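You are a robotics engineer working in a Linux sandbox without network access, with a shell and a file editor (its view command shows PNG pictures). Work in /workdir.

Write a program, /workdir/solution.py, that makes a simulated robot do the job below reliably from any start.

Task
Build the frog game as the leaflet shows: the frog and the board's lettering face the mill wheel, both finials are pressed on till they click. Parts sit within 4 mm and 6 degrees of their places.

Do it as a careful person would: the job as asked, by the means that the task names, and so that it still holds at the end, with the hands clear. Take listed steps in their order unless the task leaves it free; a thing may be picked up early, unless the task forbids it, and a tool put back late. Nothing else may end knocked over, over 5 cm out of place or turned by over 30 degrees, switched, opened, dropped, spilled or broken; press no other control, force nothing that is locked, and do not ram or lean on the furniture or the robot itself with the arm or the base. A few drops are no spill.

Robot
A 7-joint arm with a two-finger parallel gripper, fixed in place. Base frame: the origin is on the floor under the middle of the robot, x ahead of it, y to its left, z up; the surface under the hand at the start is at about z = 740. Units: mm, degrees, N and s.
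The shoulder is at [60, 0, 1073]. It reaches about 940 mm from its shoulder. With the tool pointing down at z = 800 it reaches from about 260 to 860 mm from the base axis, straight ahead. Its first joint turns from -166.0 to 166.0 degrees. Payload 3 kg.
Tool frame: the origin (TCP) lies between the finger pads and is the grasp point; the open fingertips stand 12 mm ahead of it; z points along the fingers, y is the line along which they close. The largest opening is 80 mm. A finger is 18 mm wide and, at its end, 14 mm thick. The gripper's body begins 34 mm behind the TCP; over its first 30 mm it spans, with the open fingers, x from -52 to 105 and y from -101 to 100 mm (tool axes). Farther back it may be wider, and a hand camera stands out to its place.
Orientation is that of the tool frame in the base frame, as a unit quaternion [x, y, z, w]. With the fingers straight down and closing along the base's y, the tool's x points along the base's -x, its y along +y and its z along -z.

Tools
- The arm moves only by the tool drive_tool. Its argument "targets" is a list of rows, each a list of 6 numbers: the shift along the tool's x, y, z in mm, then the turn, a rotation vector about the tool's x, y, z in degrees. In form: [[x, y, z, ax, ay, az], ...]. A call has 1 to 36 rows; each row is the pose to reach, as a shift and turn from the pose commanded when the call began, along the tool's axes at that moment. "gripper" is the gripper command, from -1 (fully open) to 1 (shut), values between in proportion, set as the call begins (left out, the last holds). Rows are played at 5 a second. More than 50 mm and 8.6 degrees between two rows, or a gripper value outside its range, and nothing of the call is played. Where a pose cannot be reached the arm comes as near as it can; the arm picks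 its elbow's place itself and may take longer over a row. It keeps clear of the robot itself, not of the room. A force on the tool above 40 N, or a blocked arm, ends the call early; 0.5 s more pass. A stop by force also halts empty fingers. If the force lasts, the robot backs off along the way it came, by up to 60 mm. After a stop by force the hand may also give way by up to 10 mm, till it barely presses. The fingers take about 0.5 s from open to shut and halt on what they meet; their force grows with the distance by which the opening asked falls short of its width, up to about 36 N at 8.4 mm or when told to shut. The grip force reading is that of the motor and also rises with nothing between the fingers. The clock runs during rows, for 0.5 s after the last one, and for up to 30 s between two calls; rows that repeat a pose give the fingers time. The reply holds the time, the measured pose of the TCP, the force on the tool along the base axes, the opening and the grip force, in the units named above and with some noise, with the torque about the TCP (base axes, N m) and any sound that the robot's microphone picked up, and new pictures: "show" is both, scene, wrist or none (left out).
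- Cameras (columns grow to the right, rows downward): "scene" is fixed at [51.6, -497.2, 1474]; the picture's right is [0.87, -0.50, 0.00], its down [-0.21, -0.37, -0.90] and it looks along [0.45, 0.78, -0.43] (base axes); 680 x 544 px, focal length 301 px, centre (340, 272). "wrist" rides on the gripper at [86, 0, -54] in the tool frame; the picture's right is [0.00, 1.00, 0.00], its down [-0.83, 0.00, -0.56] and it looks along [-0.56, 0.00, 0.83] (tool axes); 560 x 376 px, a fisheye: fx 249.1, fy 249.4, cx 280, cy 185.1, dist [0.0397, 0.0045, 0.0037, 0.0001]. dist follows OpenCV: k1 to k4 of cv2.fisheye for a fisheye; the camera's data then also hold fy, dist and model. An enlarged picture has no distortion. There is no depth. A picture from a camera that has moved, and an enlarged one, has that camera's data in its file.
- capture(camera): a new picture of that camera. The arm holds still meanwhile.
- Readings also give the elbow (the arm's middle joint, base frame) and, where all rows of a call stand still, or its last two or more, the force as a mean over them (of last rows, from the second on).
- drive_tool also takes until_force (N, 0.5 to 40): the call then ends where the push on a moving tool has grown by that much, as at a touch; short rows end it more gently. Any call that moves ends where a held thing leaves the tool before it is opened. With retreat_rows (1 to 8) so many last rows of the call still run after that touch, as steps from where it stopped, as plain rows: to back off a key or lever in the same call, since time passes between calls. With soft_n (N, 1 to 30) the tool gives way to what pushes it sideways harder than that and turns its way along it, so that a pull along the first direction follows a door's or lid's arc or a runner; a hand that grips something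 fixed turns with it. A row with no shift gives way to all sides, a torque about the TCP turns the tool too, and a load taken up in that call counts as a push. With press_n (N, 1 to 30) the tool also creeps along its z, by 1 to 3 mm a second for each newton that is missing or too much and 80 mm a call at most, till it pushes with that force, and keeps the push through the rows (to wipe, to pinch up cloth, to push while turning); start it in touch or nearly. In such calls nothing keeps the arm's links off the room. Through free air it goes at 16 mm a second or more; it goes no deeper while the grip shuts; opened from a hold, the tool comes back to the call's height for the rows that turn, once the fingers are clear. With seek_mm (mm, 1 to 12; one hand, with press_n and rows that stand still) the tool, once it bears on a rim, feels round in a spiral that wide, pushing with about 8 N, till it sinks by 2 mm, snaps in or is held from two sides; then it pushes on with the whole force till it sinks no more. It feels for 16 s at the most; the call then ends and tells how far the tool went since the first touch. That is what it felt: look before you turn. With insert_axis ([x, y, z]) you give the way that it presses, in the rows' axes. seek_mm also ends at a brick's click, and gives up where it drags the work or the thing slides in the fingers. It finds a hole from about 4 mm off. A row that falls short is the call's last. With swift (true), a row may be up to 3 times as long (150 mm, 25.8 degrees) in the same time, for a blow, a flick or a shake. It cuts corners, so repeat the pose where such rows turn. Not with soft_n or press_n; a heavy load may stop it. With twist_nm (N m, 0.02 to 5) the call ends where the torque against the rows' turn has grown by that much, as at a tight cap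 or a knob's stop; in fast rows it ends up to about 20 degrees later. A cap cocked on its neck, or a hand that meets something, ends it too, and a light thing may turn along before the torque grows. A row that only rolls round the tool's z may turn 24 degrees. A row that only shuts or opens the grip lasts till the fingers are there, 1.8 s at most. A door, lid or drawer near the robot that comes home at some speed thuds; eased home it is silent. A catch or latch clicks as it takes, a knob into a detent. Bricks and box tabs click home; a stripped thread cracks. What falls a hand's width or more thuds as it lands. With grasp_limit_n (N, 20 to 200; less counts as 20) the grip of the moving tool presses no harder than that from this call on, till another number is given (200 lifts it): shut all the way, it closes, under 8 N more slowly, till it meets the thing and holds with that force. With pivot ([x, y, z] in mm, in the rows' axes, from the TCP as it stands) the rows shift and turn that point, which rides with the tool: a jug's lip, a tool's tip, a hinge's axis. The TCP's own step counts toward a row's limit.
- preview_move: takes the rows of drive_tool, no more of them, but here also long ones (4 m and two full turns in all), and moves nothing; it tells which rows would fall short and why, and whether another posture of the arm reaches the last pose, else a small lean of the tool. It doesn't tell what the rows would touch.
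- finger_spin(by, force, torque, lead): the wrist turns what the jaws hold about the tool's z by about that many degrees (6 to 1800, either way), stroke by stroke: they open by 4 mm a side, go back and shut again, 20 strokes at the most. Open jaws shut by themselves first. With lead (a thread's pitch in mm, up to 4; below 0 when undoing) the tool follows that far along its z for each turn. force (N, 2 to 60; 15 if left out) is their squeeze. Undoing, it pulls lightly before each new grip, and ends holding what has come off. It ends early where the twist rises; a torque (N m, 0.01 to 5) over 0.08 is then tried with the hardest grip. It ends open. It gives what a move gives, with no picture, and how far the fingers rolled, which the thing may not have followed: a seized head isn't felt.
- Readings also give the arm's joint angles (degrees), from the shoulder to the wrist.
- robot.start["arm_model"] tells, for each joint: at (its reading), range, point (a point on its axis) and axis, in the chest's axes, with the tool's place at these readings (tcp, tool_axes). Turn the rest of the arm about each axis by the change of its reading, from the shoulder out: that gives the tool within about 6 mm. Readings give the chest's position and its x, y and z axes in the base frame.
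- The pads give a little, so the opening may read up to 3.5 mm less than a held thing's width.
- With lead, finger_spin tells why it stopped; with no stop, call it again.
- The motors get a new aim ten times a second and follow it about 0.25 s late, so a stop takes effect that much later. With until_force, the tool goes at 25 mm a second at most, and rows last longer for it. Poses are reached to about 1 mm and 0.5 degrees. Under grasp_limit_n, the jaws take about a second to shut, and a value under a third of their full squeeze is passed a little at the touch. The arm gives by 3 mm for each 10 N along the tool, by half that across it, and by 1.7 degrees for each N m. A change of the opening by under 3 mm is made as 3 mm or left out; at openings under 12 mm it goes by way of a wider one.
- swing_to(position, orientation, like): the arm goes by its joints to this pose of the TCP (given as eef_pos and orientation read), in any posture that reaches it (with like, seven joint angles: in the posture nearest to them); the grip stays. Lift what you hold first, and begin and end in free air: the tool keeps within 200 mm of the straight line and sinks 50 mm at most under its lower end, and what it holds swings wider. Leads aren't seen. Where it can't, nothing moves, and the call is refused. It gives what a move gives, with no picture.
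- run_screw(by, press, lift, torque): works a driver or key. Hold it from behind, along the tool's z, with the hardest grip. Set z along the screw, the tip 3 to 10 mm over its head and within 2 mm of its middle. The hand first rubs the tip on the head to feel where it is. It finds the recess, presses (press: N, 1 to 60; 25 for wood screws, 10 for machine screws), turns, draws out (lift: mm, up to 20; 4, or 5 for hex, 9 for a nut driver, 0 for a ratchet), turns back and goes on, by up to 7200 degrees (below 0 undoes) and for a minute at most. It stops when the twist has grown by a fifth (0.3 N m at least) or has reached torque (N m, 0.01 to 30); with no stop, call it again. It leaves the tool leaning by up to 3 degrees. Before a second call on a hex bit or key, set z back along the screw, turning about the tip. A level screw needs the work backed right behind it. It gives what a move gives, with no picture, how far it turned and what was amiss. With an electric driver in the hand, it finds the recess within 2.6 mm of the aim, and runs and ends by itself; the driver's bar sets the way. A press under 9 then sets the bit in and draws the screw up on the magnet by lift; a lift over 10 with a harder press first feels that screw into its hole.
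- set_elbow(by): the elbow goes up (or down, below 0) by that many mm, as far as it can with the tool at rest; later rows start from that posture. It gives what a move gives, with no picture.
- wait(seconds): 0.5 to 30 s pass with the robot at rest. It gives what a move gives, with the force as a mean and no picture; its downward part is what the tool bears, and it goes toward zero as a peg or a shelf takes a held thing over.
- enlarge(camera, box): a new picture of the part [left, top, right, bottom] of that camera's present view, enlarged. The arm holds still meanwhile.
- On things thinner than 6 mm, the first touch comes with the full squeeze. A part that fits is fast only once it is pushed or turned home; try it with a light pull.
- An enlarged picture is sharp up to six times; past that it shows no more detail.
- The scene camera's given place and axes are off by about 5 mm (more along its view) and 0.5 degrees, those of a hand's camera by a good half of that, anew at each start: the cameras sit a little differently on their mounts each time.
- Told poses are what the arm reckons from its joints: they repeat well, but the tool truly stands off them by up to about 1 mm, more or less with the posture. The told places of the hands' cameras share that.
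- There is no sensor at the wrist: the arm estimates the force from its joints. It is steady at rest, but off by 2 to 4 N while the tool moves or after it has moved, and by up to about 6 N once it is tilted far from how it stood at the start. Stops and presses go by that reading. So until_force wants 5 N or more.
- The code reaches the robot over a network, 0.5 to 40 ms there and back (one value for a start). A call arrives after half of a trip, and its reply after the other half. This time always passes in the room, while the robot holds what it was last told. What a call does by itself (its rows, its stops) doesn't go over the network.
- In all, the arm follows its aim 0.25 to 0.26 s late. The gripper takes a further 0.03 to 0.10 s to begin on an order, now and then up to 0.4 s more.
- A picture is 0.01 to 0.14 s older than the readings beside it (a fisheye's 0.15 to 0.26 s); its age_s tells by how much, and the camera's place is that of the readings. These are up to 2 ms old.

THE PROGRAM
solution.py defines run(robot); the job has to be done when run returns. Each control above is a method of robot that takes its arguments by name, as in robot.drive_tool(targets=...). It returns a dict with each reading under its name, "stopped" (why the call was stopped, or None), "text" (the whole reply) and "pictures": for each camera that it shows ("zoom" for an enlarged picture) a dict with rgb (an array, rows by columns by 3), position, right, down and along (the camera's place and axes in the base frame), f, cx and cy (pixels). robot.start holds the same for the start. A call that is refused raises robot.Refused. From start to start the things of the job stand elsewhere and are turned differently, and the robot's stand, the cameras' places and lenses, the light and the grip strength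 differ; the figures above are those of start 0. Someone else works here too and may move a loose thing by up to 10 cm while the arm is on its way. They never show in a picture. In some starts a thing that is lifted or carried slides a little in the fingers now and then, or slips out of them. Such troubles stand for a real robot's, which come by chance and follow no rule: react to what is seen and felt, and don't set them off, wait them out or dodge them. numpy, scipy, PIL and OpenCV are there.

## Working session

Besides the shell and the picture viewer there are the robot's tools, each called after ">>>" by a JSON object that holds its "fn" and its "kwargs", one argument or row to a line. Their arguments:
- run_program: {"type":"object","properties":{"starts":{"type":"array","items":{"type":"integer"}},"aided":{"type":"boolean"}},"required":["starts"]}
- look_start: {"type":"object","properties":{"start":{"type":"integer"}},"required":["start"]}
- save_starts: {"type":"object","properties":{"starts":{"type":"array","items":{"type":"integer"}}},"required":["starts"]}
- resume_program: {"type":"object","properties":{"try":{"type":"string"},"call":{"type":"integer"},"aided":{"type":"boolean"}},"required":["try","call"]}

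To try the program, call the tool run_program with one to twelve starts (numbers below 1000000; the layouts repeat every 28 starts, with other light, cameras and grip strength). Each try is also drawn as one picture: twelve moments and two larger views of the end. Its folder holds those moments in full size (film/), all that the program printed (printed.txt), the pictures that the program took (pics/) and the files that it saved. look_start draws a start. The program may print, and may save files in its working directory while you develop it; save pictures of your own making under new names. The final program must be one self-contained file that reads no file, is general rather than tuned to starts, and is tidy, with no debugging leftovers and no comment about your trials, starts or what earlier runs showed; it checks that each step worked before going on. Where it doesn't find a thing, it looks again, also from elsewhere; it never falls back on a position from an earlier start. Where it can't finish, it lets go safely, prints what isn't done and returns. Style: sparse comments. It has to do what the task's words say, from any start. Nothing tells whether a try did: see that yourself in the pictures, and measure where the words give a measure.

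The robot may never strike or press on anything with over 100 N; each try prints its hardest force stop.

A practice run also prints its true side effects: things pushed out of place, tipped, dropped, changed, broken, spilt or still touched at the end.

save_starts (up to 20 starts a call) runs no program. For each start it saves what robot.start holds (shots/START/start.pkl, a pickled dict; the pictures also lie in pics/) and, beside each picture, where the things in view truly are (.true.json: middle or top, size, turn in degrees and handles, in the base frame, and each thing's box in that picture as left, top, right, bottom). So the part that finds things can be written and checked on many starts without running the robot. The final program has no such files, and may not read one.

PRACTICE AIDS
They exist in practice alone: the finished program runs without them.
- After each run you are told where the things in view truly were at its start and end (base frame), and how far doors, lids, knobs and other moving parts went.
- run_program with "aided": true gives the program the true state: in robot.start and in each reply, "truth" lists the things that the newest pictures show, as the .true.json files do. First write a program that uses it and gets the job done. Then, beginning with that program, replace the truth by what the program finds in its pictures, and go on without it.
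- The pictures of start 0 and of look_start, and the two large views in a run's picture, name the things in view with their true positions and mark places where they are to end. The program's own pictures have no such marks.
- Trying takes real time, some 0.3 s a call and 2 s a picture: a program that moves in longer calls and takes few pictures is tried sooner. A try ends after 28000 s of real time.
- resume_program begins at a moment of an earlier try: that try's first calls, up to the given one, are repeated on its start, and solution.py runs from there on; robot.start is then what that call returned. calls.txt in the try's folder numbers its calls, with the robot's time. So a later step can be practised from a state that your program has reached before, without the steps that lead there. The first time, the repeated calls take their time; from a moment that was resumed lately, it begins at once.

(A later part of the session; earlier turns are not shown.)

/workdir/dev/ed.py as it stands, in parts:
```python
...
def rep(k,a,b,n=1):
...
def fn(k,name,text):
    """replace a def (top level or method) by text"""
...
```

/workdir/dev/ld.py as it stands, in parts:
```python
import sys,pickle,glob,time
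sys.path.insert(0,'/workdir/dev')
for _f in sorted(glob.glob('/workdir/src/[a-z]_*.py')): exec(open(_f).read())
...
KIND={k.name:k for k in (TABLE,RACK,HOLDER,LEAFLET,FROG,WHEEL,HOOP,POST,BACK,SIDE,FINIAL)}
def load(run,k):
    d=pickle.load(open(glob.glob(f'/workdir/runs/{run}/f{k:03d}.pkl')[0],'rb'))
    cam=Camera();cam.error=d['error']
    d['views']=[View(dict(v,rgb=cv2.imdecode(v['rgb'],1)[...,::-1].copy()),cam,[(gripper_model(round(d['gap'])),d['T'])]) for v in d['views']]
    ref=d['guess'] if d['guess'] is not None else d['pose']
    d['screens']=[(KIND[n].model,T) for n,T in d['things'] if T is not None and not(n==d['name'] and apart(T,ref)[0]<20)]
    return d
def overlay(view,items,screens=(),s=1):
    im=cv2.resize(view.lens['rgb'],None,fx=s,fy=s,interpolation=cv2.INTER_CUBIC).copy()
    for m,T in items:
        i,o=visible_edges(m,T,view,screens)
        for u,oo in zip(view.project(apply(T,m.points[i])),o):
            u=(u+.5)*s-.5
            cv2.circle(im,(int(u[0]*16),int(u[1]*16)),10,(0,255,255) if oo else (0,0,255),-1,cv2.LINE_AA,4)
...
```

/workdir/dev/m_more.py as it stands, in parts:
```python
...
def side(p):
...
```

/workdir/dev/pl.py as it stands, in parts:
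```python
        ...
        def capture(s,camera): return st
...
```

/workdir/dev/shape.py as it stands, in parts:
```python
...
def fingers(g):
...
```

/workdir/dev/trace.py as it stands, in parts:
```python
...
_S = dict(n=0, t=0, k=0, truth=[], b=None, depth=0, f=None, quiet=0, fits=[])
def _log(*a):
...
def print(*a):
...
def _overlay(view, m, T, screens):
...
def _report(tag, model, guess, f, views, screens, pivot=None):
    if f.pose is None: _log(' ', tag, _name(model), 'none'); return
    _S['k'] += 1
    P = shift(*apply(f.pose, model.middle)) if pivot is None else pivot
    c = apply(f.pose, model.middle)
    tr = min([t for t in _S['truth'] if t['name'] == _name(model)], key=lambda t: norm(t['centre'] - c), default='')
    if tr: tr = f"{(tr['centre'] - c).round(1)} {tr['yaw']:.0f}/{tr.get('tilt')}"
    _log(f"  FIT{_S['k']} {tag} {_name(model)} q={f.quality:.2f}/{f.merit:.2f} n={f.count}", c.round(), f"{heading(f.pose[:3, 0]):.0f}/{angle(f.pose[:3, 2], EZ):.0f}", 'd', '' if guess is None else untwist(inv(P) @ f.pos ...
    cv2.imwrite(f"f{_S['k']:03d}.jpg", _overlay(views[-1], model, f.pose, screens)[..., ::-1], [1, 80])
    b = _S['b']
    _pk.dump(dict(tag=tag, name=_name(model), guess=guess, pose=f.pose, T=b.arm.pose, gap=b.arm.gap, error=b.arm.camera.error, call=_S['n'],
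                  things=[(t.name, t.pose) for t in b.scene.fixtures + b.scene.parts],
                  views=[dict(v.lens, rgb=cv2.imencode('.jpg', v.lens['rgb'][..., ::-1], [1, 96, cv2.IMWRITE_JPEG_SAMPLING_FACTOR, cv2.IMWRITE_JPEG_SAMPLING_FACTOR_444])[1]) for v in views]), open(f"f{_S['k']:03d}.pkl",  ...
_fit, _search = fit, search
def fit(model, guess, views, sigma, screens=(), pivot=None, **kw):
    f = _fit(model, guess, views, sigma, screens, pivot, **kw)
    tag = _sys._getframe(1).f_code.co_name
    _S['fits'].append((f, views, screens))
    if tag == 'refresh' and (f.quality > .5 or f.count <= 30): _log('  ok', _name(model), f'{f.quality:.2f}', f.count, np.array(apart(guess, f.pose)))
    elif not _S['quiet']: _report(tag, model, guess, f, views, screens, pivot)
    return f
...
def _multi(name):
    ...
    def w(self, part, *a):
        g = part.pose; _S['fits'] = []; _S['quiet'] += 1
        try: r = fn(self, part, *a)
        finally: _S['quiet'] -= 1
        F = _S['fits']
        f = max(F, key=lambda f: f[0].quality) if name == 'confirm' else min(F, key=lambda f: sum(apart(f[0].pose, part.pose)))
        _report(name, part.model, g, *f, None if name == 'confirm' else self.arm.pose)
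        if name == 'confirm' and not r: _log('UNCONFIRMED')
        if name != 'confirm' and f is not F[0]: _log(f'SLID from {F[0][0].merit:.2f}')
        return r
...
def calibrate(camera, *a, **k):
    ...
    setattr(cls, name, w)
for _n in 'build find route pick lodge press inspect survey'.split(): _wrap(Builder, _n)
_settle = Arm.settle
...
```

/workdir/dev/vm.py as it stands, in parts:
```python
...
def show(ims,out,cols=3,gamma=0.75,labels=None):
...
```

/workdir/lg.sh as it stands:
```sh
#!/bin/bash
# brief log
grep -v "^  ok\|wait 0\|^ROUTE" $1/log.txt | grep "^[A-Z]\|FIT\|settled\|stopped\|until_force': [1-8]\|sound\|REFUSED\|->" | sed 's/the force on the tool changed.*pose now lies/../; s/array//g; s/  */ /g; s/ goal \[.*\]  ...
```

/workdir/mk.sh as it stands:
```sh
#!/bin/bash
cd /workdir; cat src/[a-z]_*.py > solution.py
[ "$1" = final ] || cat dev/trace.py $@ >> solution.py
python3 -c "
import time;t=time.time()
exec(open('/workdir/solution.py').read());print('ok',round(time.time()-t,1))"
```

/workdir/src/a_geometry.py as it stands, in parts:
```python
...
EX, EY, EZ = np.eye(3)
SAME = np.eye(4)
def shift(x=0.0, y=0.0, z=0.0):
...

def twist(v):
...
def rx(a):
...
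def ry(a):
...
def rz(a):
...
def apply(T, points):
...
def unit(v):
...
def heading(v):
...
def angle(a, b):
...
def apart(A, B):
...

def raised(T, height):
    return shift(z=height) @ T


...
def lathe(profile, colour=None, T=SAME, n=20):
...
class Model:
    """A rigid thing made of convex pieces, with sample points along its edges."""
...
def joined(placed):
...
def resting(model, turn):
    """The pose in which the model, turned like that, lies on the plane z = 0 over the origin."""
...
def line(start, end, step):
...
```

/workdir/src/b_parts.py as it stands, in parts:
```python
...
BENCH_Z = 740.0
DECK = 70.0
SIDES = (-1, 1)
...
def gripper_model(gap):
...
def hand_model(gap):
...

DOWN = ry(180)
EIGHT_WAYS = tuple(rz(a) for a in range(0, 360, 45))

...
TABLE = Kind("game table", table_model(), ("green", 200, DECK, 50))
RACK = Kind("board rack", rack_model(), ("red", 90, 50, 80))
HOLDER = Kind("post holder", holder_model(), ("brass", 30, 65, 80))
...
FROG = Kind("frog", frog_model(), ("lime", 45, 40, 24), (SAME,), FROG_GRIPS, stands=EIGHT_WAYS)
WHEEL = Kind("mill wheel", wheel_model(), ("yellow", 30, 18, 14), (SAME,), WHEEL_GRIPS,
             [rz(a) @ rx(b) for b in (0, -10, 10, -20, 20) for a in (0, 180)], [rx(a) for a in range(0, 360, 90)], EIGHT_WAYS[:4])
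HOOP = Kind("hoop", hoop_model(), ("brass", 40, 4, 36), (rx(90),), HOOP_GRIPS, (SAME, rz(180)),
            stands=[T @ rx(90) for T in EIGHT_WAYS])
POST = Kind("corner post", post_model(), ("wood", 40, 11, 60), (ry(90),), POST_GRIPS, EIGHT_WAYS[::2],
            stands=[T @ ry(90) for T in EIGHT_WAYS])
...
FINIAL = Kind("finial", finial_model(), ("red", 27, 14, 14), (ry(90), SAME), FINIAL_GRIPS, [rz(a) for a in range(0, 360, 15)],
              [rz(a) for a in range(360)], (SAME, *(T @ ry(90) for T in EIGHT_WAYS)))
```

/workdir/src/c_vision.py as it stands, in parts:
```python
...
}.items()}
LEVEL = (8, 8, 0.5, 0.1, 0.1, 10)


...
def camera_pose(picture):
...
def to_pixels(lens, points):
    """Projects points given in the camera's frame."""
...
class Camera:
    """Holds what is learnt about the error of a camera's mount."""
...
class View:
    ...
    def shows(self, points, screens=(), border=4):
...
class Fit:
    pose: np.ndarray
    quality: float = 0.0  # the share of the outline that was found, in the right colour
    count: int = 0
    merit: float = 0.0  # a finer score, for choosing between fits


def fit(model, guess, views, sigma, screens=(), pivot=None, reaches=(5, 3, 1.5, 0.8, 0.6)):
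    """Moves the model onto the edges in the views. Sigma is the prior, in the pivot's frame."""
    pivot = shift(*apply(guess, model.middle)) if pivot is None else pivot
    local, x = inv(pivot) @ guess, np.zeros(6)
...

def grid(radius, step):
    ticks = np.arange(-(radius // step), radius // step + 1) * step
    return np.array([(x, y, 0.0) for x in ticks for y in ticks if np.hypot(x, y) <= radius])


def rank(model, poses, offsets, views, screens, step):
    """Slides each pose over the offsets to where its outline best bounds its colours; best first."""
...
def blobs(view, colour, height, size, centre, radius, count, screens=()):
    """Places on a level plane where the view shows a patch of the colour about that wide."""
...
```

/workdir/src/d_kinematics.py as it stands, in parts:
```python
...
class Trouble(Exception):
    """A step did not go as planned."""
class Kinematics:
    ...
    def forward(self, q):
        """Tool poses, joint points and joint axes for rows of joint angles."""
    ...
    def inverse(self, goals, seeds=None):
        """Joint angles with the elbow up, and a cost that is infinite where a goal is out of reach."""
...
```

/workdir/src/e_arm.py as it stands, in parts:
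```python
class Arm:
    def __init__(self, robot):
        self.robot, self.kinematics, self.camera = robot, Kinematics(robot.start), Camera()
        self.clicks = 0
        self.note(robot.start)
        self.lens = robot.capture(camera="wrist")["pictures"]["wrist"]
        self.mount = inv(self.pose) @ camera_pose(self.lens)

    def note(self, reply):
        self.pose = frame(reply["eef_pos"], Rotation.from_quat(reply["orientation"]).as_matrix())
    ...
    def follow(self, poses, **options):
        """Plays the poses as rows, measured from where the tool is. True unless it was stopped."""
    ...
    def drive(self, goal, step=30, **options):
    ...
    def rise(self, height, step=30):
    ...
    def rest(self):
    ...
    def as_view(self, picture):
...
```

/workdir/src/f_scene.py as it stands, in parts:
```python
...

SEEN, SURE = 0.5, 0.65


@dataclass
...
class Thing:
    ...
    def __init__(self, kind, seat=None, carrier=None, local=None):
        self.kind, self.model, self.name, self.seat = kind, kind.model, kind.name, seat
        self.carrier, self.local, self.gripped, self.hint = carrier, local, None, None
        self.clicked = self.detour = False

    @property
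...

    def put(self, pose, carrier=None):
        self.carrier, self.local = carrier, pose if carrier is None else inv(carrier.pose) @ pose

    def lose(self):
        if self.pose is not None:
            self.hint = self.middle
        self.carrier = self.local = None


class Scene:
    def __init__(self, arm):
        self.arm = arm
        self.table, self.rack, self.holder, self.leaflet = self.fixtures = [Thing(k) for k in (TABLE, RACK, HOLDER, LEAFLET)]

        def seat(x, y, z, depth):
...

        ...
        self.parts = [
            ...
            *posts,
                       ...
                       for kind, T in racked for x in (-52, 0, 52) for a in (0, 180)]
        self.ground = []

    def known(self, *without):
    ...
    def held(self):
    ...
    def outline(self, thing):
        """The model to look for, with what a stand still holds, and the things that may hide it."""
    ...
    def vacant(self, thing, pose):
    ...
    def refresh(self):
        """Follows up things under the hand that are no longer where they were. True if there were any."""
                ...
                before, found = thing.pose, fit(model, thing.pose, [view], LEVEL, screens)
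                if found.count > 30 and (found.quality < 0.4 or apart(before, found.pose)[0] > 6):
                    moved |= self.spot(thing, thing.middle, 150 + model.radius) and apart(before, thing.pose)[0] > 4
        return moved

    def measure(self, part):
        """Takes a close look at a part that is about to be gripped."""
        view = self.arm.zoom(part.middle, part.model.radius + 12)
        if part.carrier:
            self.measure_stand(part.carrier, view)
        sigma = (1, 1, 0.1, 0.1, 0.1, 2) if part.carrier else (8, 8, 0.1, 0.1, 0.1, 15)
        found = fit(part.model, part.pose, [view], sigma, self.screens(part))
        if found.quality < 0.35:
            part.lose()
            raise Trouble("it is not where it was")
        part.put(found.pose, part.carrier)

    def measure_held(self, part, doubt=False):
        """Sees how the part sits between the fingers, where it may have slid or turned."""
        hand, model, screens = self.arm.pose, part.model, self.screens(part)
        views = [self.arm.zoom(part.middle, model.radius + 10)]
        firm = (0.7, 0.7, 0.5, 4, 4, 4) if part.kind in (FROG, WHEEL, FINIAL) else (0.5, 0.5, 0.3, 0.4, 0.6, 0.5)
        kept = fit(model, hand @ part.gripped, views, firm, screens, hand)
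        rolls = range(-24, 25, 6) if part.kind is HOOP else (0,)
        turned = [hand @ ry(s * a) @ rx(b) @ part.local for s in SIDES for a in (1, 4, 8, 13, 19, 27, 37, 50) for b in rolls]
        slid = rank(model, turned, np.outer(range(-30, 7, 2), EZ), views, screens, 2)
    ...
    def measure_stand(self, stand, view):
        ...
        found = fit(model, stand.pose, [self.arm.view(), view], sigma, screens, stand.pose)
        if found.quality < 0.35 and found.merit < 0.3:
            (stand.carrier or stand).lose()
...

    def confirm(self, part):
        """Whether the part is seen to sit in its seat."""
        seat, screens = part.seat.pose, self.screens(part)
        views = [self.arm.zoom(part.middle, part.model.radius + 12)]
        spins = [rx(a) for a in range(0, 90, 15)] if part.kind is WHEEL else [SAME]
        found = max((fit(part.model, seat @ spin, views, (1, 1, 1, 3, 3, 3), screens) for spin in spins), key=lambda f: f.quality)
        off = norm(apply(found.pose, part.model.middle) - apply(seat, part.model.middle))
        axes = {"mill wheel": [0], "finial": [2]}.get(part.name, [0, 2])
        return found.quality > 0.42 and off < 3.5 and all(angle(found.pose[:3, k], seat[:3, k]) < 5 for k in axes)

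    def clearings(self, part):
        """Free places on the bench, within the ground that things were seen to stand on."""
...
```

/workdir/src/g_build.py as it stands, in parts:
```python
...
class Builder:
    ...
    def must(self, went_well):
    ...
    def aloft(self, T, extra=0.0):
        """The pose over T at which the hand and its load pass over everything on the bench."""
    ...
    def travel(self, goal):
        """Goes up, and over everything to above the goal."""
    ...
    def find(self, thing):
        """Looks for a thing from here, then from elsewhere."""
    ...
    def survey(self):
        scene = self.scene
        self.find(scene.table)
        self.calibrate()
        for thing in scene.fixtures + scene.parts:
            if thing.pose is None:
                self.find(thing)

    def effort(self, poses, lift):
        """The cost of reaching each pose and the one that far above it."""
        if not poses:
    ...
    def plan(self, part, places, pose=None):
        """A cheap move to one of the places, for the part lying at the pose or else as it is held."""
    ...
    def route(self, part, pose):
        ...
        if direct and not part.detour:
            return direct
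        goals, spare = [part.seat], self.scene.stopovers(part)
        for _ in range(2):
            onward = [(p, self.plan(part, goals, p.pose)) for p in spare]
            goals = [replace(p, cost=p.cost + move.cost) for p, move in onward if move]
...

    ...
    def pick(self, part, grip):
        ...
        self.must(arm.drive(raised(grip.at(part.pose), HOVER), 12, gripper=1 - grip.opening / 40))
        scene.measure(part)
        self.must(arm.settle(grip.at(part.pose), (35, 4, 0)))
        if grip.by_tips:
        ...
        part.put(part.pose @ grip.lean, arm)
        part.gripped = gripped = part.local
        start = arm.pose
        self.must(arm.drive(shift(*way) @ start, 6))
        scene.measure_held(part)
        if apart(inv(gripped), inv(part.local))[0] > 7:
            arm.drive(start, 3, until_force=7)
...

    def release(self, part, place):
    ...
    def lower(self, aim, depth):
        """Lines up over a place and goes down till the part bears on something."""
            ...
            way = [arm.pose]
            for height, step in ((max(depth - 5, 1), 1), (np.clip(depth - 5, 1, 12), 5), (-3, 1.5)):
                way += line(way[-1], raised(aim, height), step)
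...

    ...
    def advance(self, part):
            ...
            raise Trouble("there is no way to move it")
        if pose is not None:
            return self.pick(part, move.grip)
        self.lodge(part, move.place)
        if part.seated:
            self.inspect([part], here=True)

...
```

```bash
cd /workdir && python3 - <<'E'
import sys,cv2,json
sys.path.insert(0,'dev')
from vm import show
show([cv2.imread(f)[...,::-1] for f in('runs/017_start31/z57.png','shots/9/pics/000_scene.png')],'v/a.jpg',2,1)
print([(s,[round(v) for v in json.load(open(f'/workdir/shots/{s}/pics/000_scene.json'))['position']]) for s in range(28)])
E
```

```text
[(0, [52, -497, 1474]), (1, [400, -498, 1473]), (2, [222, -497, 1474]), (3, [400, 500, 1472]), (4, [51, 500, 1472]), (5, [51, 500, 1312]), (6, [220, 500, 1472]), (7, [52, 500, 1472]), (8, [52, 650, 1313]), (9, [52, 650, 1472]), (10, [220, -497, 1314]), (11, [52, 501, 1313]), (12, [220, 649, 1472]), (13, [400, 500, 1472]), (14, [399, 500, 1472]), (15, [221, 500, 1472]), (16, [399, 499, 1472]), (17, [400, 500, 1312]), (18, [401, -497, 1474]), (19, [220, 650, 1472]), (20, [52, 500, 1313]), (21, [221, 501, 1472]), (22, [52, 650, 1473]), (23, [221, 649, 1472]), (24, [220, 649, 1312]), (25, [400, 649, 1472]), (26, [52, -499, 1473]), (27, [400, 649, 1472])]
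```

View /workdir/v/a.jpg

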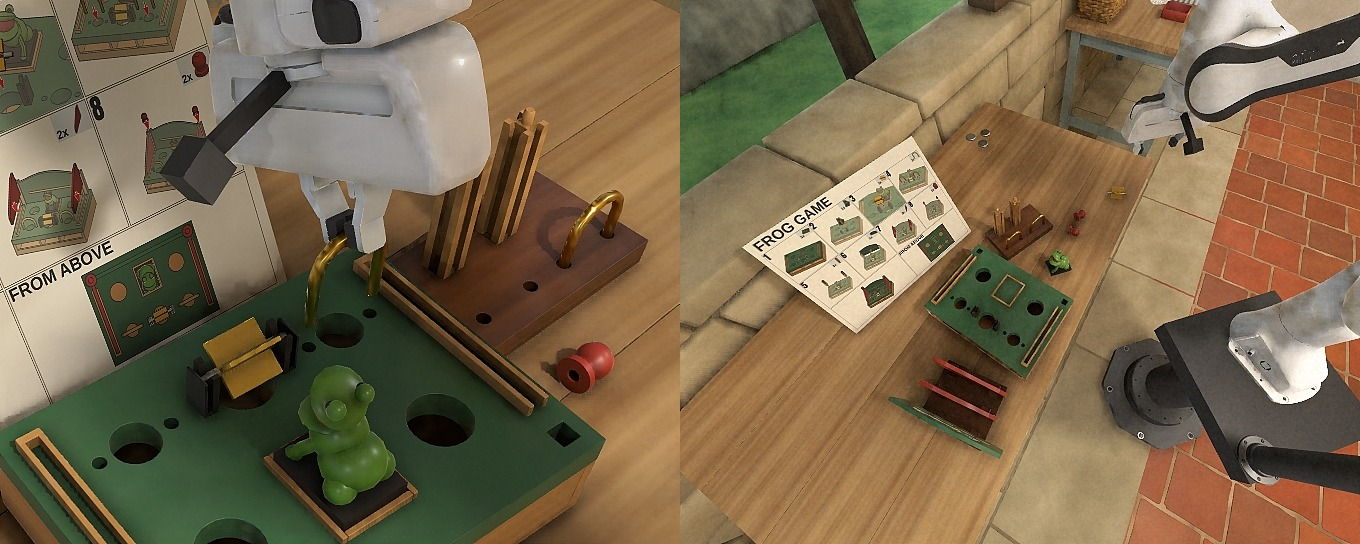

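```bash
cd /workdir && for s in 38 39 42 43; do echo == $s; grep -B9 "slipped out" runs/016_start$s/log.txt | grep "^  #" | grep -v wait | tail -4 | cut -c1-130; done; ./lg.sh runs/016_start42 140 | grep -B1 -A3 "PICK side" | head -6;  ./lg.sh runs/016_start36 140 | grep -B2 "it slid"; ./lg.sh runs/016_start42 140 | grep -B4 "it slid" | head -5; python3 - <<'E'
import sys,cv2,glob
sys.path.insert(0,'dev')
from vm import show
f=sorted(glob.glob('runs/016_start42/film/*'));print(f[-3:])
show([cv2.imread(x)[...,::-1] for x in f[-2:]],'v/a.jpg',2,0.7)
E
```

```text
== 38
  #351 495s drive 8 {} [852.2, 272.1, 969.4] F [-1.6, 0.1, -0.3] g 26.2 
  #352 498s swing 0 {} [571.9, 217.8, 969.6] F [-0.3, -1.2, -1.3] g 26.2 
  #356 503s drive 17 {} [572.2, 219.2, 788.5] F [-2.2, -1.7, -0.4] g 0.0 stopped in row 16: the held thing left the tool; the comm
== 39
  #67 88s drive 2 {'gripper': 1.0} [516.3, 280.3, 770.1] F [0.8, -1.0, -0.2] g 27.7 
  #68 90s drive 4 {} [516.4, 280.5, 794.5] F [1.7, -0.1, -1.3] g 27.7 
  #71 93s drive 6 {} [517.6, 280.2, 939.7] F [0.2, 0.0, -0.4] g 0.0 stopped in row 6: the held thing left the tool; the commanded 
== 42
  #317 397s drive 4 {} [109.1, 823.9, 829.5] F [-1.0, -0.2, -1.5] g 7.9 
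  #320 418s drive 9 {} [104.8, 795.1, 1036.6] F [-0.1, -0.9, -1.7] g 7.9 
  #321 419s swing 0 {} [105.9, 791.9, 1034.9] F [-1.0, -1.1, -1.3] g 0.0 the held thing left the tool; the commanded pose is now t
== 43
  #382 464s drive 7 {'until_force': 9} [671.4, 244.6, 759.9] F [-1.5, -0.9, 1.9] g 40.0 
  #383 465s drive 1 {'until_force': 9} [671.2, 244.9, 758.2] F [0.0, -1.4, 0.8] g 40.0 
  #384 466s drive 2 {'gripper': 1.0} [671.0, 245.2, 757.9] F [0.1, -1.0, 1.1] g 25.8 
  #385 468s drive 5 {} [671.8, 245.2, 781.8] F [-1.1, -1.5, -0.7] g 0.0 stopped in row 5: the held thing left the tool; the comman
 -> (0.6, ([ 0., 12., 58.]), ([ 0. , 0.14, -0.99]), ([-0., -1., -0.]), 22.0, 'game table', ([468., 570., 810.])) 0.2s
PICK side board
 FIT67 measure_stand stand q=0.82/0.54 n=747 [ 99. 817. 790.] -57/0 d [-0.7 -0.3 -0.7 -0. 0.1 0.1] tr 
 FIT68 measure side board q=0.96/0.71 n=192 [127. 774. 794.] -57/0 d [-0.3 -0.2 -0. -0. 0. 0. ] tr [2.3 0.5 0.2] -57/0
 settled [-0.87 -0.15 -0.13] [ 0.06 0.1 -0.04] q [86. 61. -0. 64. -8. 51. 57.]
--
SLID from 0.35
 #371 406s drive 8 {'until_force': 7} [653.6, 365.6, 864.5] F [-0.3, 1.4, 1.3] g 21.6 stopped in row 4: .. on the row's line, as far along a
PRINT corner post: it slid in the fingers
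 settled [ 0.06 -0.51 -0.09] [0.02 0.1 0.02] q [ 18. 47. 7. 101. 65. 44. 47.]
 FIT84 measure_held finial q=0.66/0.30 n=124 [608. 351. 758.] 108/93 d [-14.6 -0.2 13.5 -1.6 2.7 2.2] tr [ 1. 5.8 19.8] 89/90
SLID from 0.13
 #352 606s drive 9 {'until_force': 7} [609.1, 347.4, 756.8] F [-3.2, 0.0, 0.4] g 26.2 
PRINT finial: it slid in the fingers
['runs/016_start42/film/09_791s.png', 'runs/016_start42/film/10_930s.png', 'runs/016_start42/film/11_1042s.png']
```

View /workdir/v/a.jpg

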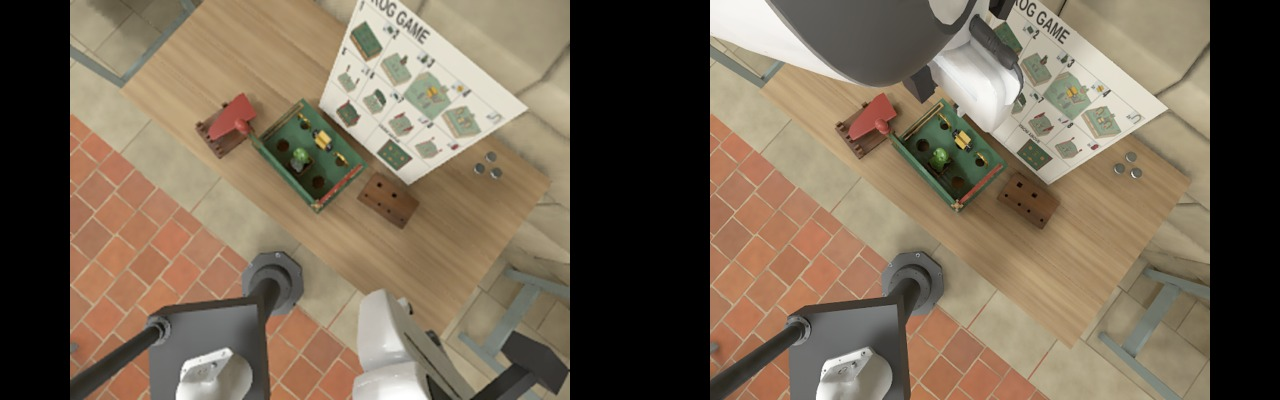

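```bash
cd /workdir && cat > dev/st.py <<'E'
import re,glob,sys,collections,numpy as np
np.set_printoptions(precision=2,suppress=True,linewidth=170)
D=collections.defaultdict(list)
for g in sys.argv[1:]:
  for f in glob.glob(f'/workdir/runs/{g}/log.txt'):
    for l in open(f):
        m=re.match(r'\s*FIT(\d+) (\w+) ([a-z ]+) q=(\S+)/(\S+) n=(\d+).* tr \[(.*)\]',l)
        if m and m[2] in('search','confirm','measure'):
            e=np.linalg.norm([float(v) for v in m[7].split()])
            D[m[2],m[3]].append((float(m[4]),float(m[5]),int(m[6]),e))
for k,v in sorted(D.items()):
    v=np.array(v);g=v[:,3]<5
    print(k,'true',g.sum(),'q',np.sort(v[g,0])[:3],'m',np.sort(v[g,1])[:4],'| false',(~g).sum(),np.sort(v[~g,0])[-2:],np.sort(v[~g,1])[-3:])
E
python3 dev/st.py '01[56]_*'
```

```text
('confirm', 'back board') true 24 q [0.5  0.68 0.78] m [0.39 0.41 0.54 0.55] | false 6 [0.34 0.64] [0.19 0.19 0.3 ]
('confirm', 'corner post') true 52 q [0.8  0.81 0.83] m [0.48 0.52 0.53 0.54] | false 0 [] []
('confirm', 'finial') true 46 q [0.63 0.7  0.71] m [0.4  0.44 0.5  0.5 ] | false 6 [0.1  0.13] [0.14 0.15 0.16]
('confirm', 'frog') true 26 q [0.76 0.77 0.8 ] m [0.43 0.46 0.48 0.48] | false 0 [] []
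('confirm', 'hoop') true 52 q [0.6  0.66 0.68] m [0.32 0.38 0.39 0.4 ] | false 0 [] []
('confirm', 'mill wheel') true 26 q [0.68 0.84 0.85] m [0.44 0.52 0.53 0.54] | false 0 [] []
('confirm', 'side board') true 46 q [0.65 0.72 0.87] m [0.61 0.64 0.67 0.71] | false 0 [] []
('measure', 'back board') true 14 q [0.88 0.96 0.96] m [0.6  0.64 0.67 0.68] | false 0 [] []
('measure', 'corner post') true 27 q [0.85 0.86 0.88] m [0.41 0.44 0.44 0.46] | false 0 [] []
('measure', 'finial') true 36 q [0.33 0.36 0.39] m [0.13 0.16 0.16 0.35] | false 4 [0.   0.23] [0.01 0.02 0.11]
('measure', 'frog') true 13 q [0.81 0.81 0.81] m [0.46 0.48 0.48 0.49] | false 1 [0.05] [0.04]
('measure', 'hoop') true 27 q [0.82 0.83 0.83] m [0.49 0.5  0.5  0.51] | false 0 [] []
('measure', 'mill wheel') true 14 q [0.5  0.83 0.88] m [0.31 0.53 0.55 0.62] | false 0 [] []
('measure', 'side board') true 24 q [0.89 0.93 0.95] m [0.7  0.71 0.72 0.74] | false 2 [0.27 0.34] [0.19 0.21]
('search', 'finial') true 40 q [0.59 0.61 0.62] m [0.34 0.37 0.42 0.44] | false 147 [0.51 0.71] [0.23 0.23 0.36]
('search', 'frog') true 14 q [0.66 0.66 0.72] m [0.38 0.39 0.4  0.42] | false 1 [0.3] [0.19]
('search', 'game table') true 11 q [0.6  0.67 0.75] m [0.32 0.39 0.43 0.44] | false 7 [0.75 0.85] [0.14 0.4  0.53]
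('search', 'leaflet') true 7 q [0.82 0.84 0.95] m [0.61 0.71 0.73 0.74] | false 4 [0.73 0.77] [0.59 0.59 0.63]
('search', 'mill wheel') true 15 q [0.49 0.78 0.79] m [0.44 0.51 0.53 0.58] | false 5 [0.2  0.85] [0.21 0.25 0.57]
('search', 'side board') true 0 q [] m [] | false 27 [0.78 0.84] [0.51 0.56 0.71]
```

```bash
cd /workdir && cp -r src /tmp/src_v1 && cat > /tmp/e.py <<'E'
import sys;sys.path.insert(0,'/workdir/dev')
from ed import *
rep('a','''def raised(T, height):''','''def onto(a, b):
    """The least turn that takes one direction to the other."""
    return twist([0, 0, 0, *(angle(a, b) * unit(np.cross(a, b)))])


def raised(T, height):''')
rep('b','''DOWN = ry(180)
''','''ROD = Model([lathe([(1, 0), (1, 1)], n=10)])
DOWN = ry(180)
''')
rep('c','''LEVEL = (8, 8, 0.5, 0.1, 0.1, 10)
''','''LEVEL, FREE = (8, 8, 0.5, 0.1, 0.1, 10), (8, 8, 8, 12, 12, 12)
SEEN, SURE = 0.3, 0.42
''')
rep('c','''    merit: float = 0.0  # a finer score, for choosing between fits
''','''    merit: float = 0.0  # a finer score, for choosing between fits

    @property
    def evidence(self):
        return self.count * max(self.merit - 0.15, 0.01)
''')
rep('c','''def grid(radius, step):''','''def align(view, model, T, screens, sigma, guess=None):
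    """Corrects the view's camera so that it shows the model where that is known to be."""
    found = fit(model, T if guess is None else guess, [view], sigma, screens, view.pose)
    if found.merit > SEEN and found.count > 60:
        view.camera.error = inv(view.told) @ T @ inv(found.pose) @ view.pose
    return found.merit > SEEN and found.count > 60


def grid(radius, step):''')
fn('c','search','''
def search(model, rests, radius, views, screens, sigma=LEVEL):
    """The best fit of the model within the radius of one of the poses, turned any way about the vertical."""
    step = np.clip(model.radius / 18, 2.5, 10)
    reaches = (2 * step, 1.5 * step, step, 2, 1, 0.6)
    yaws = np.linspace(0, 360, 4 * int(np.clip(0.7 * model.radius / step, 4, 12)), endpoint=False)
    middles = [apply(T, model.middle) for T in rests]
    poses = [shift(*p) @ rz(a) @ shift(*-p) @ T for T, p in zip(rests, middles) for a in yaws]
    fits = []
    for _, T in rank(model, poses, grid(radius, step), views[:1], screens, step)[:6 if sigma is LEVEL else 14]:
        found = fit(model, T, views[:1], sigma, screens, reaches=reaches)
        if views[1:]:
            ray = unit(apply(found.pose, model.middle) - views[0].pose[:3, 3])
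            depths = np.outer([0] if sigma is LEVEL else range(-70, 40, 2), ray)
            found = fit(model, rank(model, [found.pose], depths, views, screens, step)[0][1], views, sigma, screens, reaches=reaches)
        fits.append(found)
    return max(fits, key=lambda f: f.evidence)
''')
rep('e','''        self.mount = inv(self.pose) @ camera_pose(self.lens)
''','''        self.mount = inv(self.pose) @ camera_pose(self.lens)
        self.fixed = View(robot.start["pictures"]["scene"], Camera())
''')
fn('e','zoom','''
    def enlarge(self, camera, lens, pose, centre, radius):
        self.rest()
        p = apply(inv(pose), centre)
        half = min(radius * norm(p) / max(p[2], 1), 0.9 * p[2])
        pixels = to_pixels(lens, p + half * np.array([EX, -EX, EY, -EY]))
        low, high = np.maximum(pixels.min(0), 0), np.minimum(pixels.max(0), lens["rgb"].shape[1::-1])
        if angle(p, EZ) < 65 and min(high - low) >= 20:
            return self.robot.enlarge(camera=camera, box=[int(v) for v in (*low, *high)])["pictures"]["zoom"]

    def zoom(self, centre, radius):
        """The hand camera's enlarged view of a ball in the room, or its whole view if that is no better."""
        picture = self.enlarge("wrist", self.lens, self.pose @ self.mount @ self.camera.error, centre, radius)
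        return self.as_view(picture) if picture else self.view()

    def watch(self, centre, radius):
        """The same for the fixed camera."""
        fixed = self.fixed
        radius = max(radius, norm(centre - fixed.pose[:3, 3]) / 7)
        picture = self.enlarge("scene", fixed.lens, fixed.pose, centre, radius)
        picture = picture or self.robot.capture(camera="scene")["pictures"]["scene"]
        return View(picture, fixed.camera, self.body(self.pose, self.joints))

    def body(self, pose, joints):
        """The hand and the links as placed models."""
        _, (points,), _ = self.kinematics.forward(joints[None])
        chain = [points[0] - 350 * EZ, points[1], points[3], points[5], points[6]]
        links = [(ROD, shift(*a) @ onto(EZ, b - a) @ shift(z=-r) @ np.diag([r, r, norm(b - a) + 2 * r, 1]))
                 for a, b, r in zip(chain, chain[1:], (105, 105, 90, 65))]
        return [(hand_model(round(self.gap)), pose), *links]
''')
rep('f','''SEEN, SURE = 0.5, 0.65

''','')
rep('f','''        self.clicked = self.detour = False
''','''        self.clicked = self.detour = self.fallen = False
        self.views, self.bound_for = [], []
''')
rep('f','''    def lose(self):
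        if self.pose is not None:
            self.hint = self.middle
''','''    def lose(self):
        if self.pose is not None:
            self.hint = self.middle
        self.fallen |= self.carrier is not None
''')
rep('f','''        self.ground = []
''','''        self.ground, self.two_cameras = [], False
''')
fn('f','spot','''
    def align_cameras(self, overview):
        """Learns how the fixed camera sits, from its view of what the hand's camera has found."""
        model = joined(self.screens(self.leaflet))
        offsets = grid(30, 2) @ overview.pose[:3, :3].T
        guess = rank(model, [SAME], offsets, [overview], (), 2)[0][1]
        self.two_cameras = align(overview, model, SAME, (), (6, 6, 12, 0.6, 0.6, 0.6), guess)

    def side_views(self, centre, radius, stand=None):
        """The fixed camera's view, if it can be used, brought in line with a stand that was just measured."""
        views = [self.arm.watch(centre, radius)] if self.two_cameras else []
        if views and stand:
            model, screens = self.outline(stand)
            align(views[0], model, stand.pose, screens, (0.1, 0.1, 0.1, 0.08, 0.08, 0.01))
        return views

    def close_ups(self, part, stand=None):
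        radius = part.model.radius + 12
        return [self.arm.zoom(part.middle, radius), *self.side_views(part.middle, radius, stand)]

    def sightings(self, thing, centre, radius):
        """Where the thing may lie, by its colour, and how far off each of those points it may be."""
        view, (colour, width, height, spread) = self.arm.view(), thing.kind.patch
        screens = [(model, T) for model, T in self.outline(thing)[1]
                   if not thing.fallen or {colour, "paper"} & set(model.colours)]
        eye, points = view.pose[:3, 3], []
        for p in blobs(view, colour, BENCH_Z + height, width, centre, radius, 4, screens):
            ray = [p + (eye - p) * k / (eye - p)[2] - height * EZ for k in range(int(DECK), -1, -2)]
            points.append((next((q for q in ray if q[2] < self.floor(q, thing) + 2), ray[-1]), spread))
        if thing.fallen or thing in self.fixtures:
            points += [(centre + step, 120) for step in sorted(grid(250 * (thing.kind is POST), 170), key=norm)]
        return [(np.r_[p[:2], self.floor(p, thing)], reach) for p, reach in points]

    def spot(self, thing, centre, radius, least=SEEN):
        """Looks for the thing about the centre, from where the hand is. One that fell may lie aslant."""
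        (model, screens), best, leads = self.outline(thing), Fit(None), []

        def examine(point, reach, views, tilts, sigma):
            nonlocal best
            rests = [shift(*point) @ resting(model, tilt @ turn) for turn in thing.kind.lies for tilt in tilts]
            found = search(model, rests, reach, views, screens, sigma)
            if found.merit > best.merit and found.count > 30 and self.vacant(thing, found.pose):
                best, thing.views = found, views
            return found

        enough = SURE + 0.08 * thing.fallen
        for point, reach in self.sightings(thing, centre, radius):
            if best.merit < enough:
                size = model.radius + reach + 15
                views = [self.arm.view() if thing in self.fixtures else self.arm.zoom(point + 15 * EZ, size)]
                views += self.side_views(point, size) if thing.fallen else []
                leads.append((examine(point, reach, views, [SAME], LEVEL), views))
        leads = sorted(leads, key=lambda lead: -lead[0].merit)[:2 * thing.fallen]
        for slant, (lead, views) in itertools.product((0, 25, 50, 80, 115)[:4 + (thing.kind is FROG)], leads):
            if best.merit < enough:
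                tilts = [rz(-a) @ rx(slant) @ rz(a) for a in range(0, 360, 45 if slant else 360)]
                middle = apply(lead.pose, model.middle)
                examine([*middle[:2], self.floor(middle)], 10 + 0.4 * model.radius, views, tilts, FREE)
        if best.merit > least:
            thing.put(best.pose)
            self.ground += [] if thing.fallen else list(apply(best.pose, thing.model.hull)[:, :2])
        return best.merit > least
''')
fn('f','floor','''
    def floor(self, point, without=None):
        """The height of what a thing would lie on there."""
        for stand, height in ((self.table, DECK), (self.holder, HOLDER.model.high[2]), (self.rack, 8)):
            if stand in self.known(without) and all(abs(apply(inv(stand.pose), point)[:2]) < stand.model.high[:2]):
                return stand.pose[2, 3] + height
        return BENCH_Z if self.table.pose is None else self.table.pose[2, 3]
''')
rep('f','''(found.quality < 0.4 or apart(before, found.pose)[0] > 6):
                    moved |= self.spot(thing, thing.middle, 150 + model.radius) and''','''(found.merit < SEEN or apart(before, found.pose)[0] > 6):
                    moved |= self.spot(thing, thing.middle, 150 + model.radius, SURE) and''')
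fn('f','measure','''
    def measure(self, part):
        """Takes a close look at a part that is about to be gripped. False if it lies otherwise than was thought."""
        view, before, screens = self.arm.zoom(part.middle, part.model.radius + 12), part.pose, self.screens(part)
        if part.carrier:
            self.measure_stand(part.carrier, view)
        sigma = (1, 1, 0.1, 0.1, 0.1, 2) if part.carrier else (8, 8, 0.1, 0.1, 0.1, 15)
        views = [view, *(part.views if part.fallen else [])]
        found = fit(part.model, before, views, sigma, screens)
        if part.fallen:
            aslant = fit(part.model, before, views, FREE, screens)
            found = aslant if aslant.evidence > 1.1 * found.evidence else found
        if found.merit < SURE and not part.carrier:
            found = max(found, search(part.model, [before], 12, [view], screens), key=lambda f: f.merit)
        if found.merit < SEEN:
            part.lose()
            raise Trouble("it is not where it was")
        part.put(found.pose, part.carrier)
        return apart(before, part.pose)[1] < 8
''')
fn('f','measure_held','''
    def measure_held(self, part, stand=None):
        """Sees how the part sits between the fingers. False if it has moved there and can't be seen well."""
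        hand, model, screens, views = self.arm.pose, part.model, self.screens(part), self.close_ups(part, stand)
        chunky = part.kind in (FROG, WHEEL, FINIAL)
        firm = (0.7, 0.7, 0.5, 4, 4, 4) if chunky else (0.5, 0.6, 0.4, 2.5 if part.kind is HOOP else 0.5, 0.6, 0.8)
        kept = fit(model, hand @ part.gripped, views, firm, screens, hand)
        across = part.local[1, :3]
        square = np.where(abs(across) == abs(across).max(), across, 0)
        square = across * [1, 1, 0] if part.kind is FINIAL and not square[2] else square
        starts = [rx(a) @ part.local for a in (range(-24, 25, 8) if part.kind is HOOP else [0])]
        starts += [onto(part.local[:3, :3] @ square, EY) @ part.local] * int(angle(across, square) > 4)
        turned = [hand @ ry(s * a) @ start for s in SIDES for a in (1, 4, 8, 13, 19, 27, 37, 50) for start in starts]
        pivot = hand @ ry(heading([-hand[2, 2], -hand[2, 0]]))
        slid = rank(model, turned, np.outer(range(-6, 15 if chunky else 31, 2), pivot[:3, 2]), views, screens, 2)
        loose = np.maximum(firm, (1.5, 0, 4, 6 if part.kind is HOOP else 0, 4, 0))
        best = max((fit(model, T, views, loose, screens, pivot) for _, T in [(0, part.pose), *slid[:5]]), key=lambda f: f.evidence)
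        moved = best.evidence > 1.3 * kept.evidence
        if moved:
            part.gripped = inv(hand) @ best.pose
        part.put((best if moved else kept).pose, self.arm)
        return chunky or not moved or any(self.exposure(part, hand, view) > 0.2 for view in views[1:])

    def exposure(self, part, hand, view):
        """How well the view would show the held part from the side."""
        T = hand @ part.local
        share = view.shows(apply(T, part.model.wire), self.screens(part)).mean()
        return share * abs(unit(hand[:3, 3] - view.pose[:3, 3]) @ hand[:3, 1])
''')
rep('f','''        if found.quality < 0.35 and found.merit < 0.3:''','''        if found.merit < 0.25:''')
fn('f','confirm','''
    def confirm(self, part):
        """Whether the part is seen to sit in its seat."""
        seat, screens, views = part.seat.pose, self.screens(part), self.close_ups(part)
        spins = [rx(a) for a in range(0, 90, 15)] if part.kind is WHEEL else [SAME]
        found = max((fit(part.model, seat @ spin, views, (1, 1, 1, 3, 3, 3), screens) for spin in spins), key=lambda f: f.merit)
        off = norm(apply(found.pose, part.model.middle) - apply(seat, part.model.middle))
        axes = {"mill wheel": [0], "finial": [2]}.get(part.name, [0, 2])
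        return found.merit > SEEN and off < 3.5 and all(angle(found.pose[:3, k], seat[:3, k]) < 5 for k in axes)
''')
rep('f','''    def put(self, pose, carrier=None):
''','''    def put(self, pose, carrier=None):
        if carrier is None:
            pose = pose @ max(self.kind.same, key=lambda turn: (pose @ turn @ inv(self.kind.lies[0]))[2, 2])
''')
rep('g','''        self.find(scene.table)
        self.calibrate()
        for thing in scene.fixtures + scene.parts:
            if thing.pose is None:
                self.find(thing)
''','''        self.find(scene.table)
        overview = self.arm.watch(scene.table.middle, 380)
        self.calibrate()
        for thing in scene.fixtures + scene.parts:
            if thing.pose is None:
                self.find(thing)
        scene.align_cameras(overview)
''')
rep('g','''            return direct
        goals, spare''','''            return direct
        if pose is None and (move := self.plan(part, part.bound_for)):
            return move
        goals, spare''')
rep('g','''        scene.measure(part)
''','''        if not scene.measure(part):
            return
''')
rep('g','''        part.gripped = gripped = part.local
''','''        part.gripped = gripped = part.local
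        part.fallen = False
''')
rep('g','''        scene.measure_held(part)
        if apart(inv(gripped)''','''        scene.measure_held(part, place.stand)
        if apart(inv(gripped)''')
rep('g','''(np.clip(depth - 5, 1, 12), 5), (-3, 1.5)):''','''(np.clip(depth - 5, 1, 12), 5), (-5, 1.5)):''')
fn('g','lodge','''
    def show(self, part):
        """Holds the part where the fixed camera sees it from the side, and measures it there."""
        arm, scene = self.arm, self.scene
        spots = [arm.pose[:3, 3], *(t.middle for t in scene.known() if t.kind in (TABLE, RACK, HOLDER)), *scene.clearings(part)]
        poses = [self.aloft(shift(*p[:2]) @ rz(a) @ shift(*-arm.pose[:3, 3]) @ arm.pose) for p in spots for a in range(0, 360, 30)]
        joints, costs = self.kinematics.inverse(poses)
        for k in np.flatnonzero(np.isfinite(costs)):
            arm.fixed.screens = arm.body(poses[k], joints[k])
            costs[k] += norm(joints[k] - arm.joints) / 100 - 12 * min(scene.exposure(part, poses[k], arm.fixed), 0.4)
        self.travel(poses[np.argmin(costs)])
        scene.measure_held(part)

    def line_up(self, part, place, shown):
        """Brings the held part over the place and measures both. False if the move has to be planned anew."""
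        arm, scene, before = self.arm, self.scene, part.local
        if apart(raised(place.pose, place.depth), part.pose)[0] > 30:
            self.travel(place.pose @ inv(part.local))
            if scene.refresh():
                return False
        self.must(arm.drive(raised(place.pose @ inv(part.local), place.depth + 26), 12))
        if place.stand:
            scene.measure_stand(place.stand, arm.zoom(apply(place.pose, [0, 0, min(place.depth - 20, 0)]), 70))
        if not scene.measure_held(part, place.stand) and not shown:
            self.show(part)
            return apart(before, part.local)[1] < 8 and self.line_up(part, place, True)
        return apart(before, part.local)[1] < 8

    def lodge(self, part, place):
        arm, clicks = self.arm, self.arm.clicks
        for attempt, offset in enumerate([(0, 0), (0, 0), (1.5, 0), (-1.5, 0), (0, 1.5), (0, -1.5)]):
            if not self.line_up(part, place, attempt > 0):
                return
            self.lower(place.pose @ shift(*offset) @ inv(part.local), place.depth)
            if abs(part.pose[2, 3] - place.pose[2, 3]) < 3.2:
                part.clicked, part.detour = arm.clicks > clicks, False
                return self.release(part, part.seat if place.stand is part.seat.stand else place)
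            self.must(arm.rise(place.pose[2, 3] + place.depth + 20 - part.pose[2, 3], 8))
            if attempt % 3 == 0 and part.kind not in (FROG, WHEEL, FINIAL):
                before = part.local
                self.show(part)
                if apart(before, part.local)[1] > 8:
                    raise Trouble("it turned in the fingers")
        part.detour = not part.detour
        raise Trouble("it doesn't go into its place")
''')
rep('g','''        if pose is not None:
            return self.pick(part, move.grip)
''','''        if pose is not None:
            part.bound_for = [move.place] * (move.place.stand is not part.seat.stand)
            return self.pick(part, move.grip)
''')
rep('dev/trace.py','''    cv2.imwrite(f"f{_S['k']:03d}.jpg", _overlay(views[-1], model, f.pose, screens)[..., ::-1], [1, 80])''',
'''    ims = [_overlay(v, model, f.pose, screens) for v in views]
    cv2.imwrite(f"f{_S['k']:03d}.jpg", np.hstack([cv2.resize(i, (i.shape[1] * 440 // i.shape[0], 440), interpolation=cv2.INTER_AREA) for i in ims])[..., ::-1], [1, 80])''')
rep('dev/trace.py',"views=[dict(v.lens, rgb=","truth=_S['truth'], joints=b.arm.joints, gripped=b.scene.held() and b.scene.held().gripped, views=[dict(v.lens, error=v.camera.error, fixed=v.camera is not b.arm.camera, screens=[T for _, T in v.screens], rgb=")
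rep('dev/trace.py',"if tag == 'refresh' and (f.quality > .5 or f.count <= 30)","if tag == 'refresh' and (f.merit > .3 or f.count <= 30) or tag == 'align' and sigma[0] < 1")
rep('dev/trace.py',"f = max(F, key=lambda f: f[0].quality) if","F = [f for f in F if f[3] is part.model]\n        f = max(F, key=lambda f: f[0].merit) if")
rep('dev/trace.py',"append((f, views, screens))","append((f, views, screens, model))")
rep('dev/trace.py',"press inspect survey'","press inspect survey show'")
rep('dev/trace.py',"_log(f'SLID from {F[0][0].merit:.2f}')","_log(f'SLID from {F[0][0].merit:.2f} n={F[0][0].count}', r)")
fn('dev/ld.py','load','''
def load(run,k):
    d=pickle.load(open(glob.glob(f'/workdir/runs/{run}/f{k:03d}.pkl')[0],'rb'))
    V=[]
    for v in d['views']:
        cam=Camera();cam.error=v.get('error',d['error']);S=v.get('screens',[d['T']])
        S=[(hand_model(round(d['gap'])),S[0])]+[(ROD,T) for T in S[1:]] if v.get('fixed') else [(gripper_model(round(d['gap'])),S[0])]
        V.append(View(dict(v,rgb=cv2.imdecode(v['rgb'],1)[...,::-1].copy()),cam,S))
    d['views']=V
    ref=d['guess'] if d['guess'] is not None else d['pose']
    d['screens']=[(KIND[n].model,T) for n,T in d['things'] if T is not None and not(n==d['name'] and min(apart(T,ref)[0],apart(T,d['pose'])[0])<20)]
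    return d
''')
E
python3 /tmp/e.py && ./mk.sh && grep -B3 -m2 REFUSED runs/016_start42/log.txt | cut -c1-260; python3 - <<'E'
import pickle,numpy as np
np.set_printoptions(precision=0,suppress=True)
s=pickle.load(open('/workdir/shots/0/start.pkl','rb'));print(np.array(s['arm_model']['point']).round().tolist(),s['arm_model']['tcp'])
E
```

```text
[0] ok 0.8
  -> (0.3, array([-50.4,   0.6,  93.9]), array([ 0.53,  0.  , -0.85]), array([1., 0., 1.]), 0.0, 'game table', array([315., 619., 810.])) 0.0s
LODGE back board
  #247 292s drive 11 {} [26.6, 772.9, 1144.4] F [-2.2, -1.1, -3.1] g 7.9 
  REFUSED swing_to it found no way there; nothing moved
--
  -> (0.8, array([-0.4, 11.9, 58.6]), array([-0.  ,  0.27, -0.96]), array([-0.,  1.,  0.]), 0.0, 'board rack', array([107., 760., 748.])) 16.5s
LODGE side board
  #320 418s drive 9 {} [104.8, 795.1, 1036.6] F [-0.1, -0.9, -1.7] g 7.9 
  REFUSED swing_to it found no way there; nothing moved
[[60.0, 0.0, 0.0], [60.0, 0.0, 0.0], [2.0, -32.0, 309.0], [72.0, 7.0, 326.0], [406.0, 194.0, 238.0], [406.0, 194.0, 238.0], [482.0, 237.0, 131.0]] [482.6, 237.3, 31.1]
```

```bash
cd /workdir && cat > /tmp/e.py <<'E'
import sys;sys.path.insert(0,'/workdir/dev')
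from ed import *
fn('e','swing','''
    def swing(self, joints):
        """Goes by the joints, or by rows along the same way where that is refused."""
        for q in np.linspace(self.joints, joints, int(abs(joints - self.joints)[0] / 60) + 2)[1:]:
            way = self.kinematics.forward(np.linspace(self.joints, q, int(abs(q - self.joints).max() / 10) + 2))[0][1:]
            quaternion = Rotation.from_matrix(way[-1][:3, :3]).as_quat()
            try:
                self.note(self.robot.swing_to(position=way[-1][:3, 3].tolist(), orientation=quaternion.tolist(), like=q.tolist()))
            except self.robot.Refused:
                self.follow([T for a, b in zip([self.pose, *way], way) for T in line(a, b, 30)])
            if self.stopped:
                return False
        return True
''')
E
python3 /tmp/e.py && ./mk.sh
```

```text
[0] ok 0.7
```

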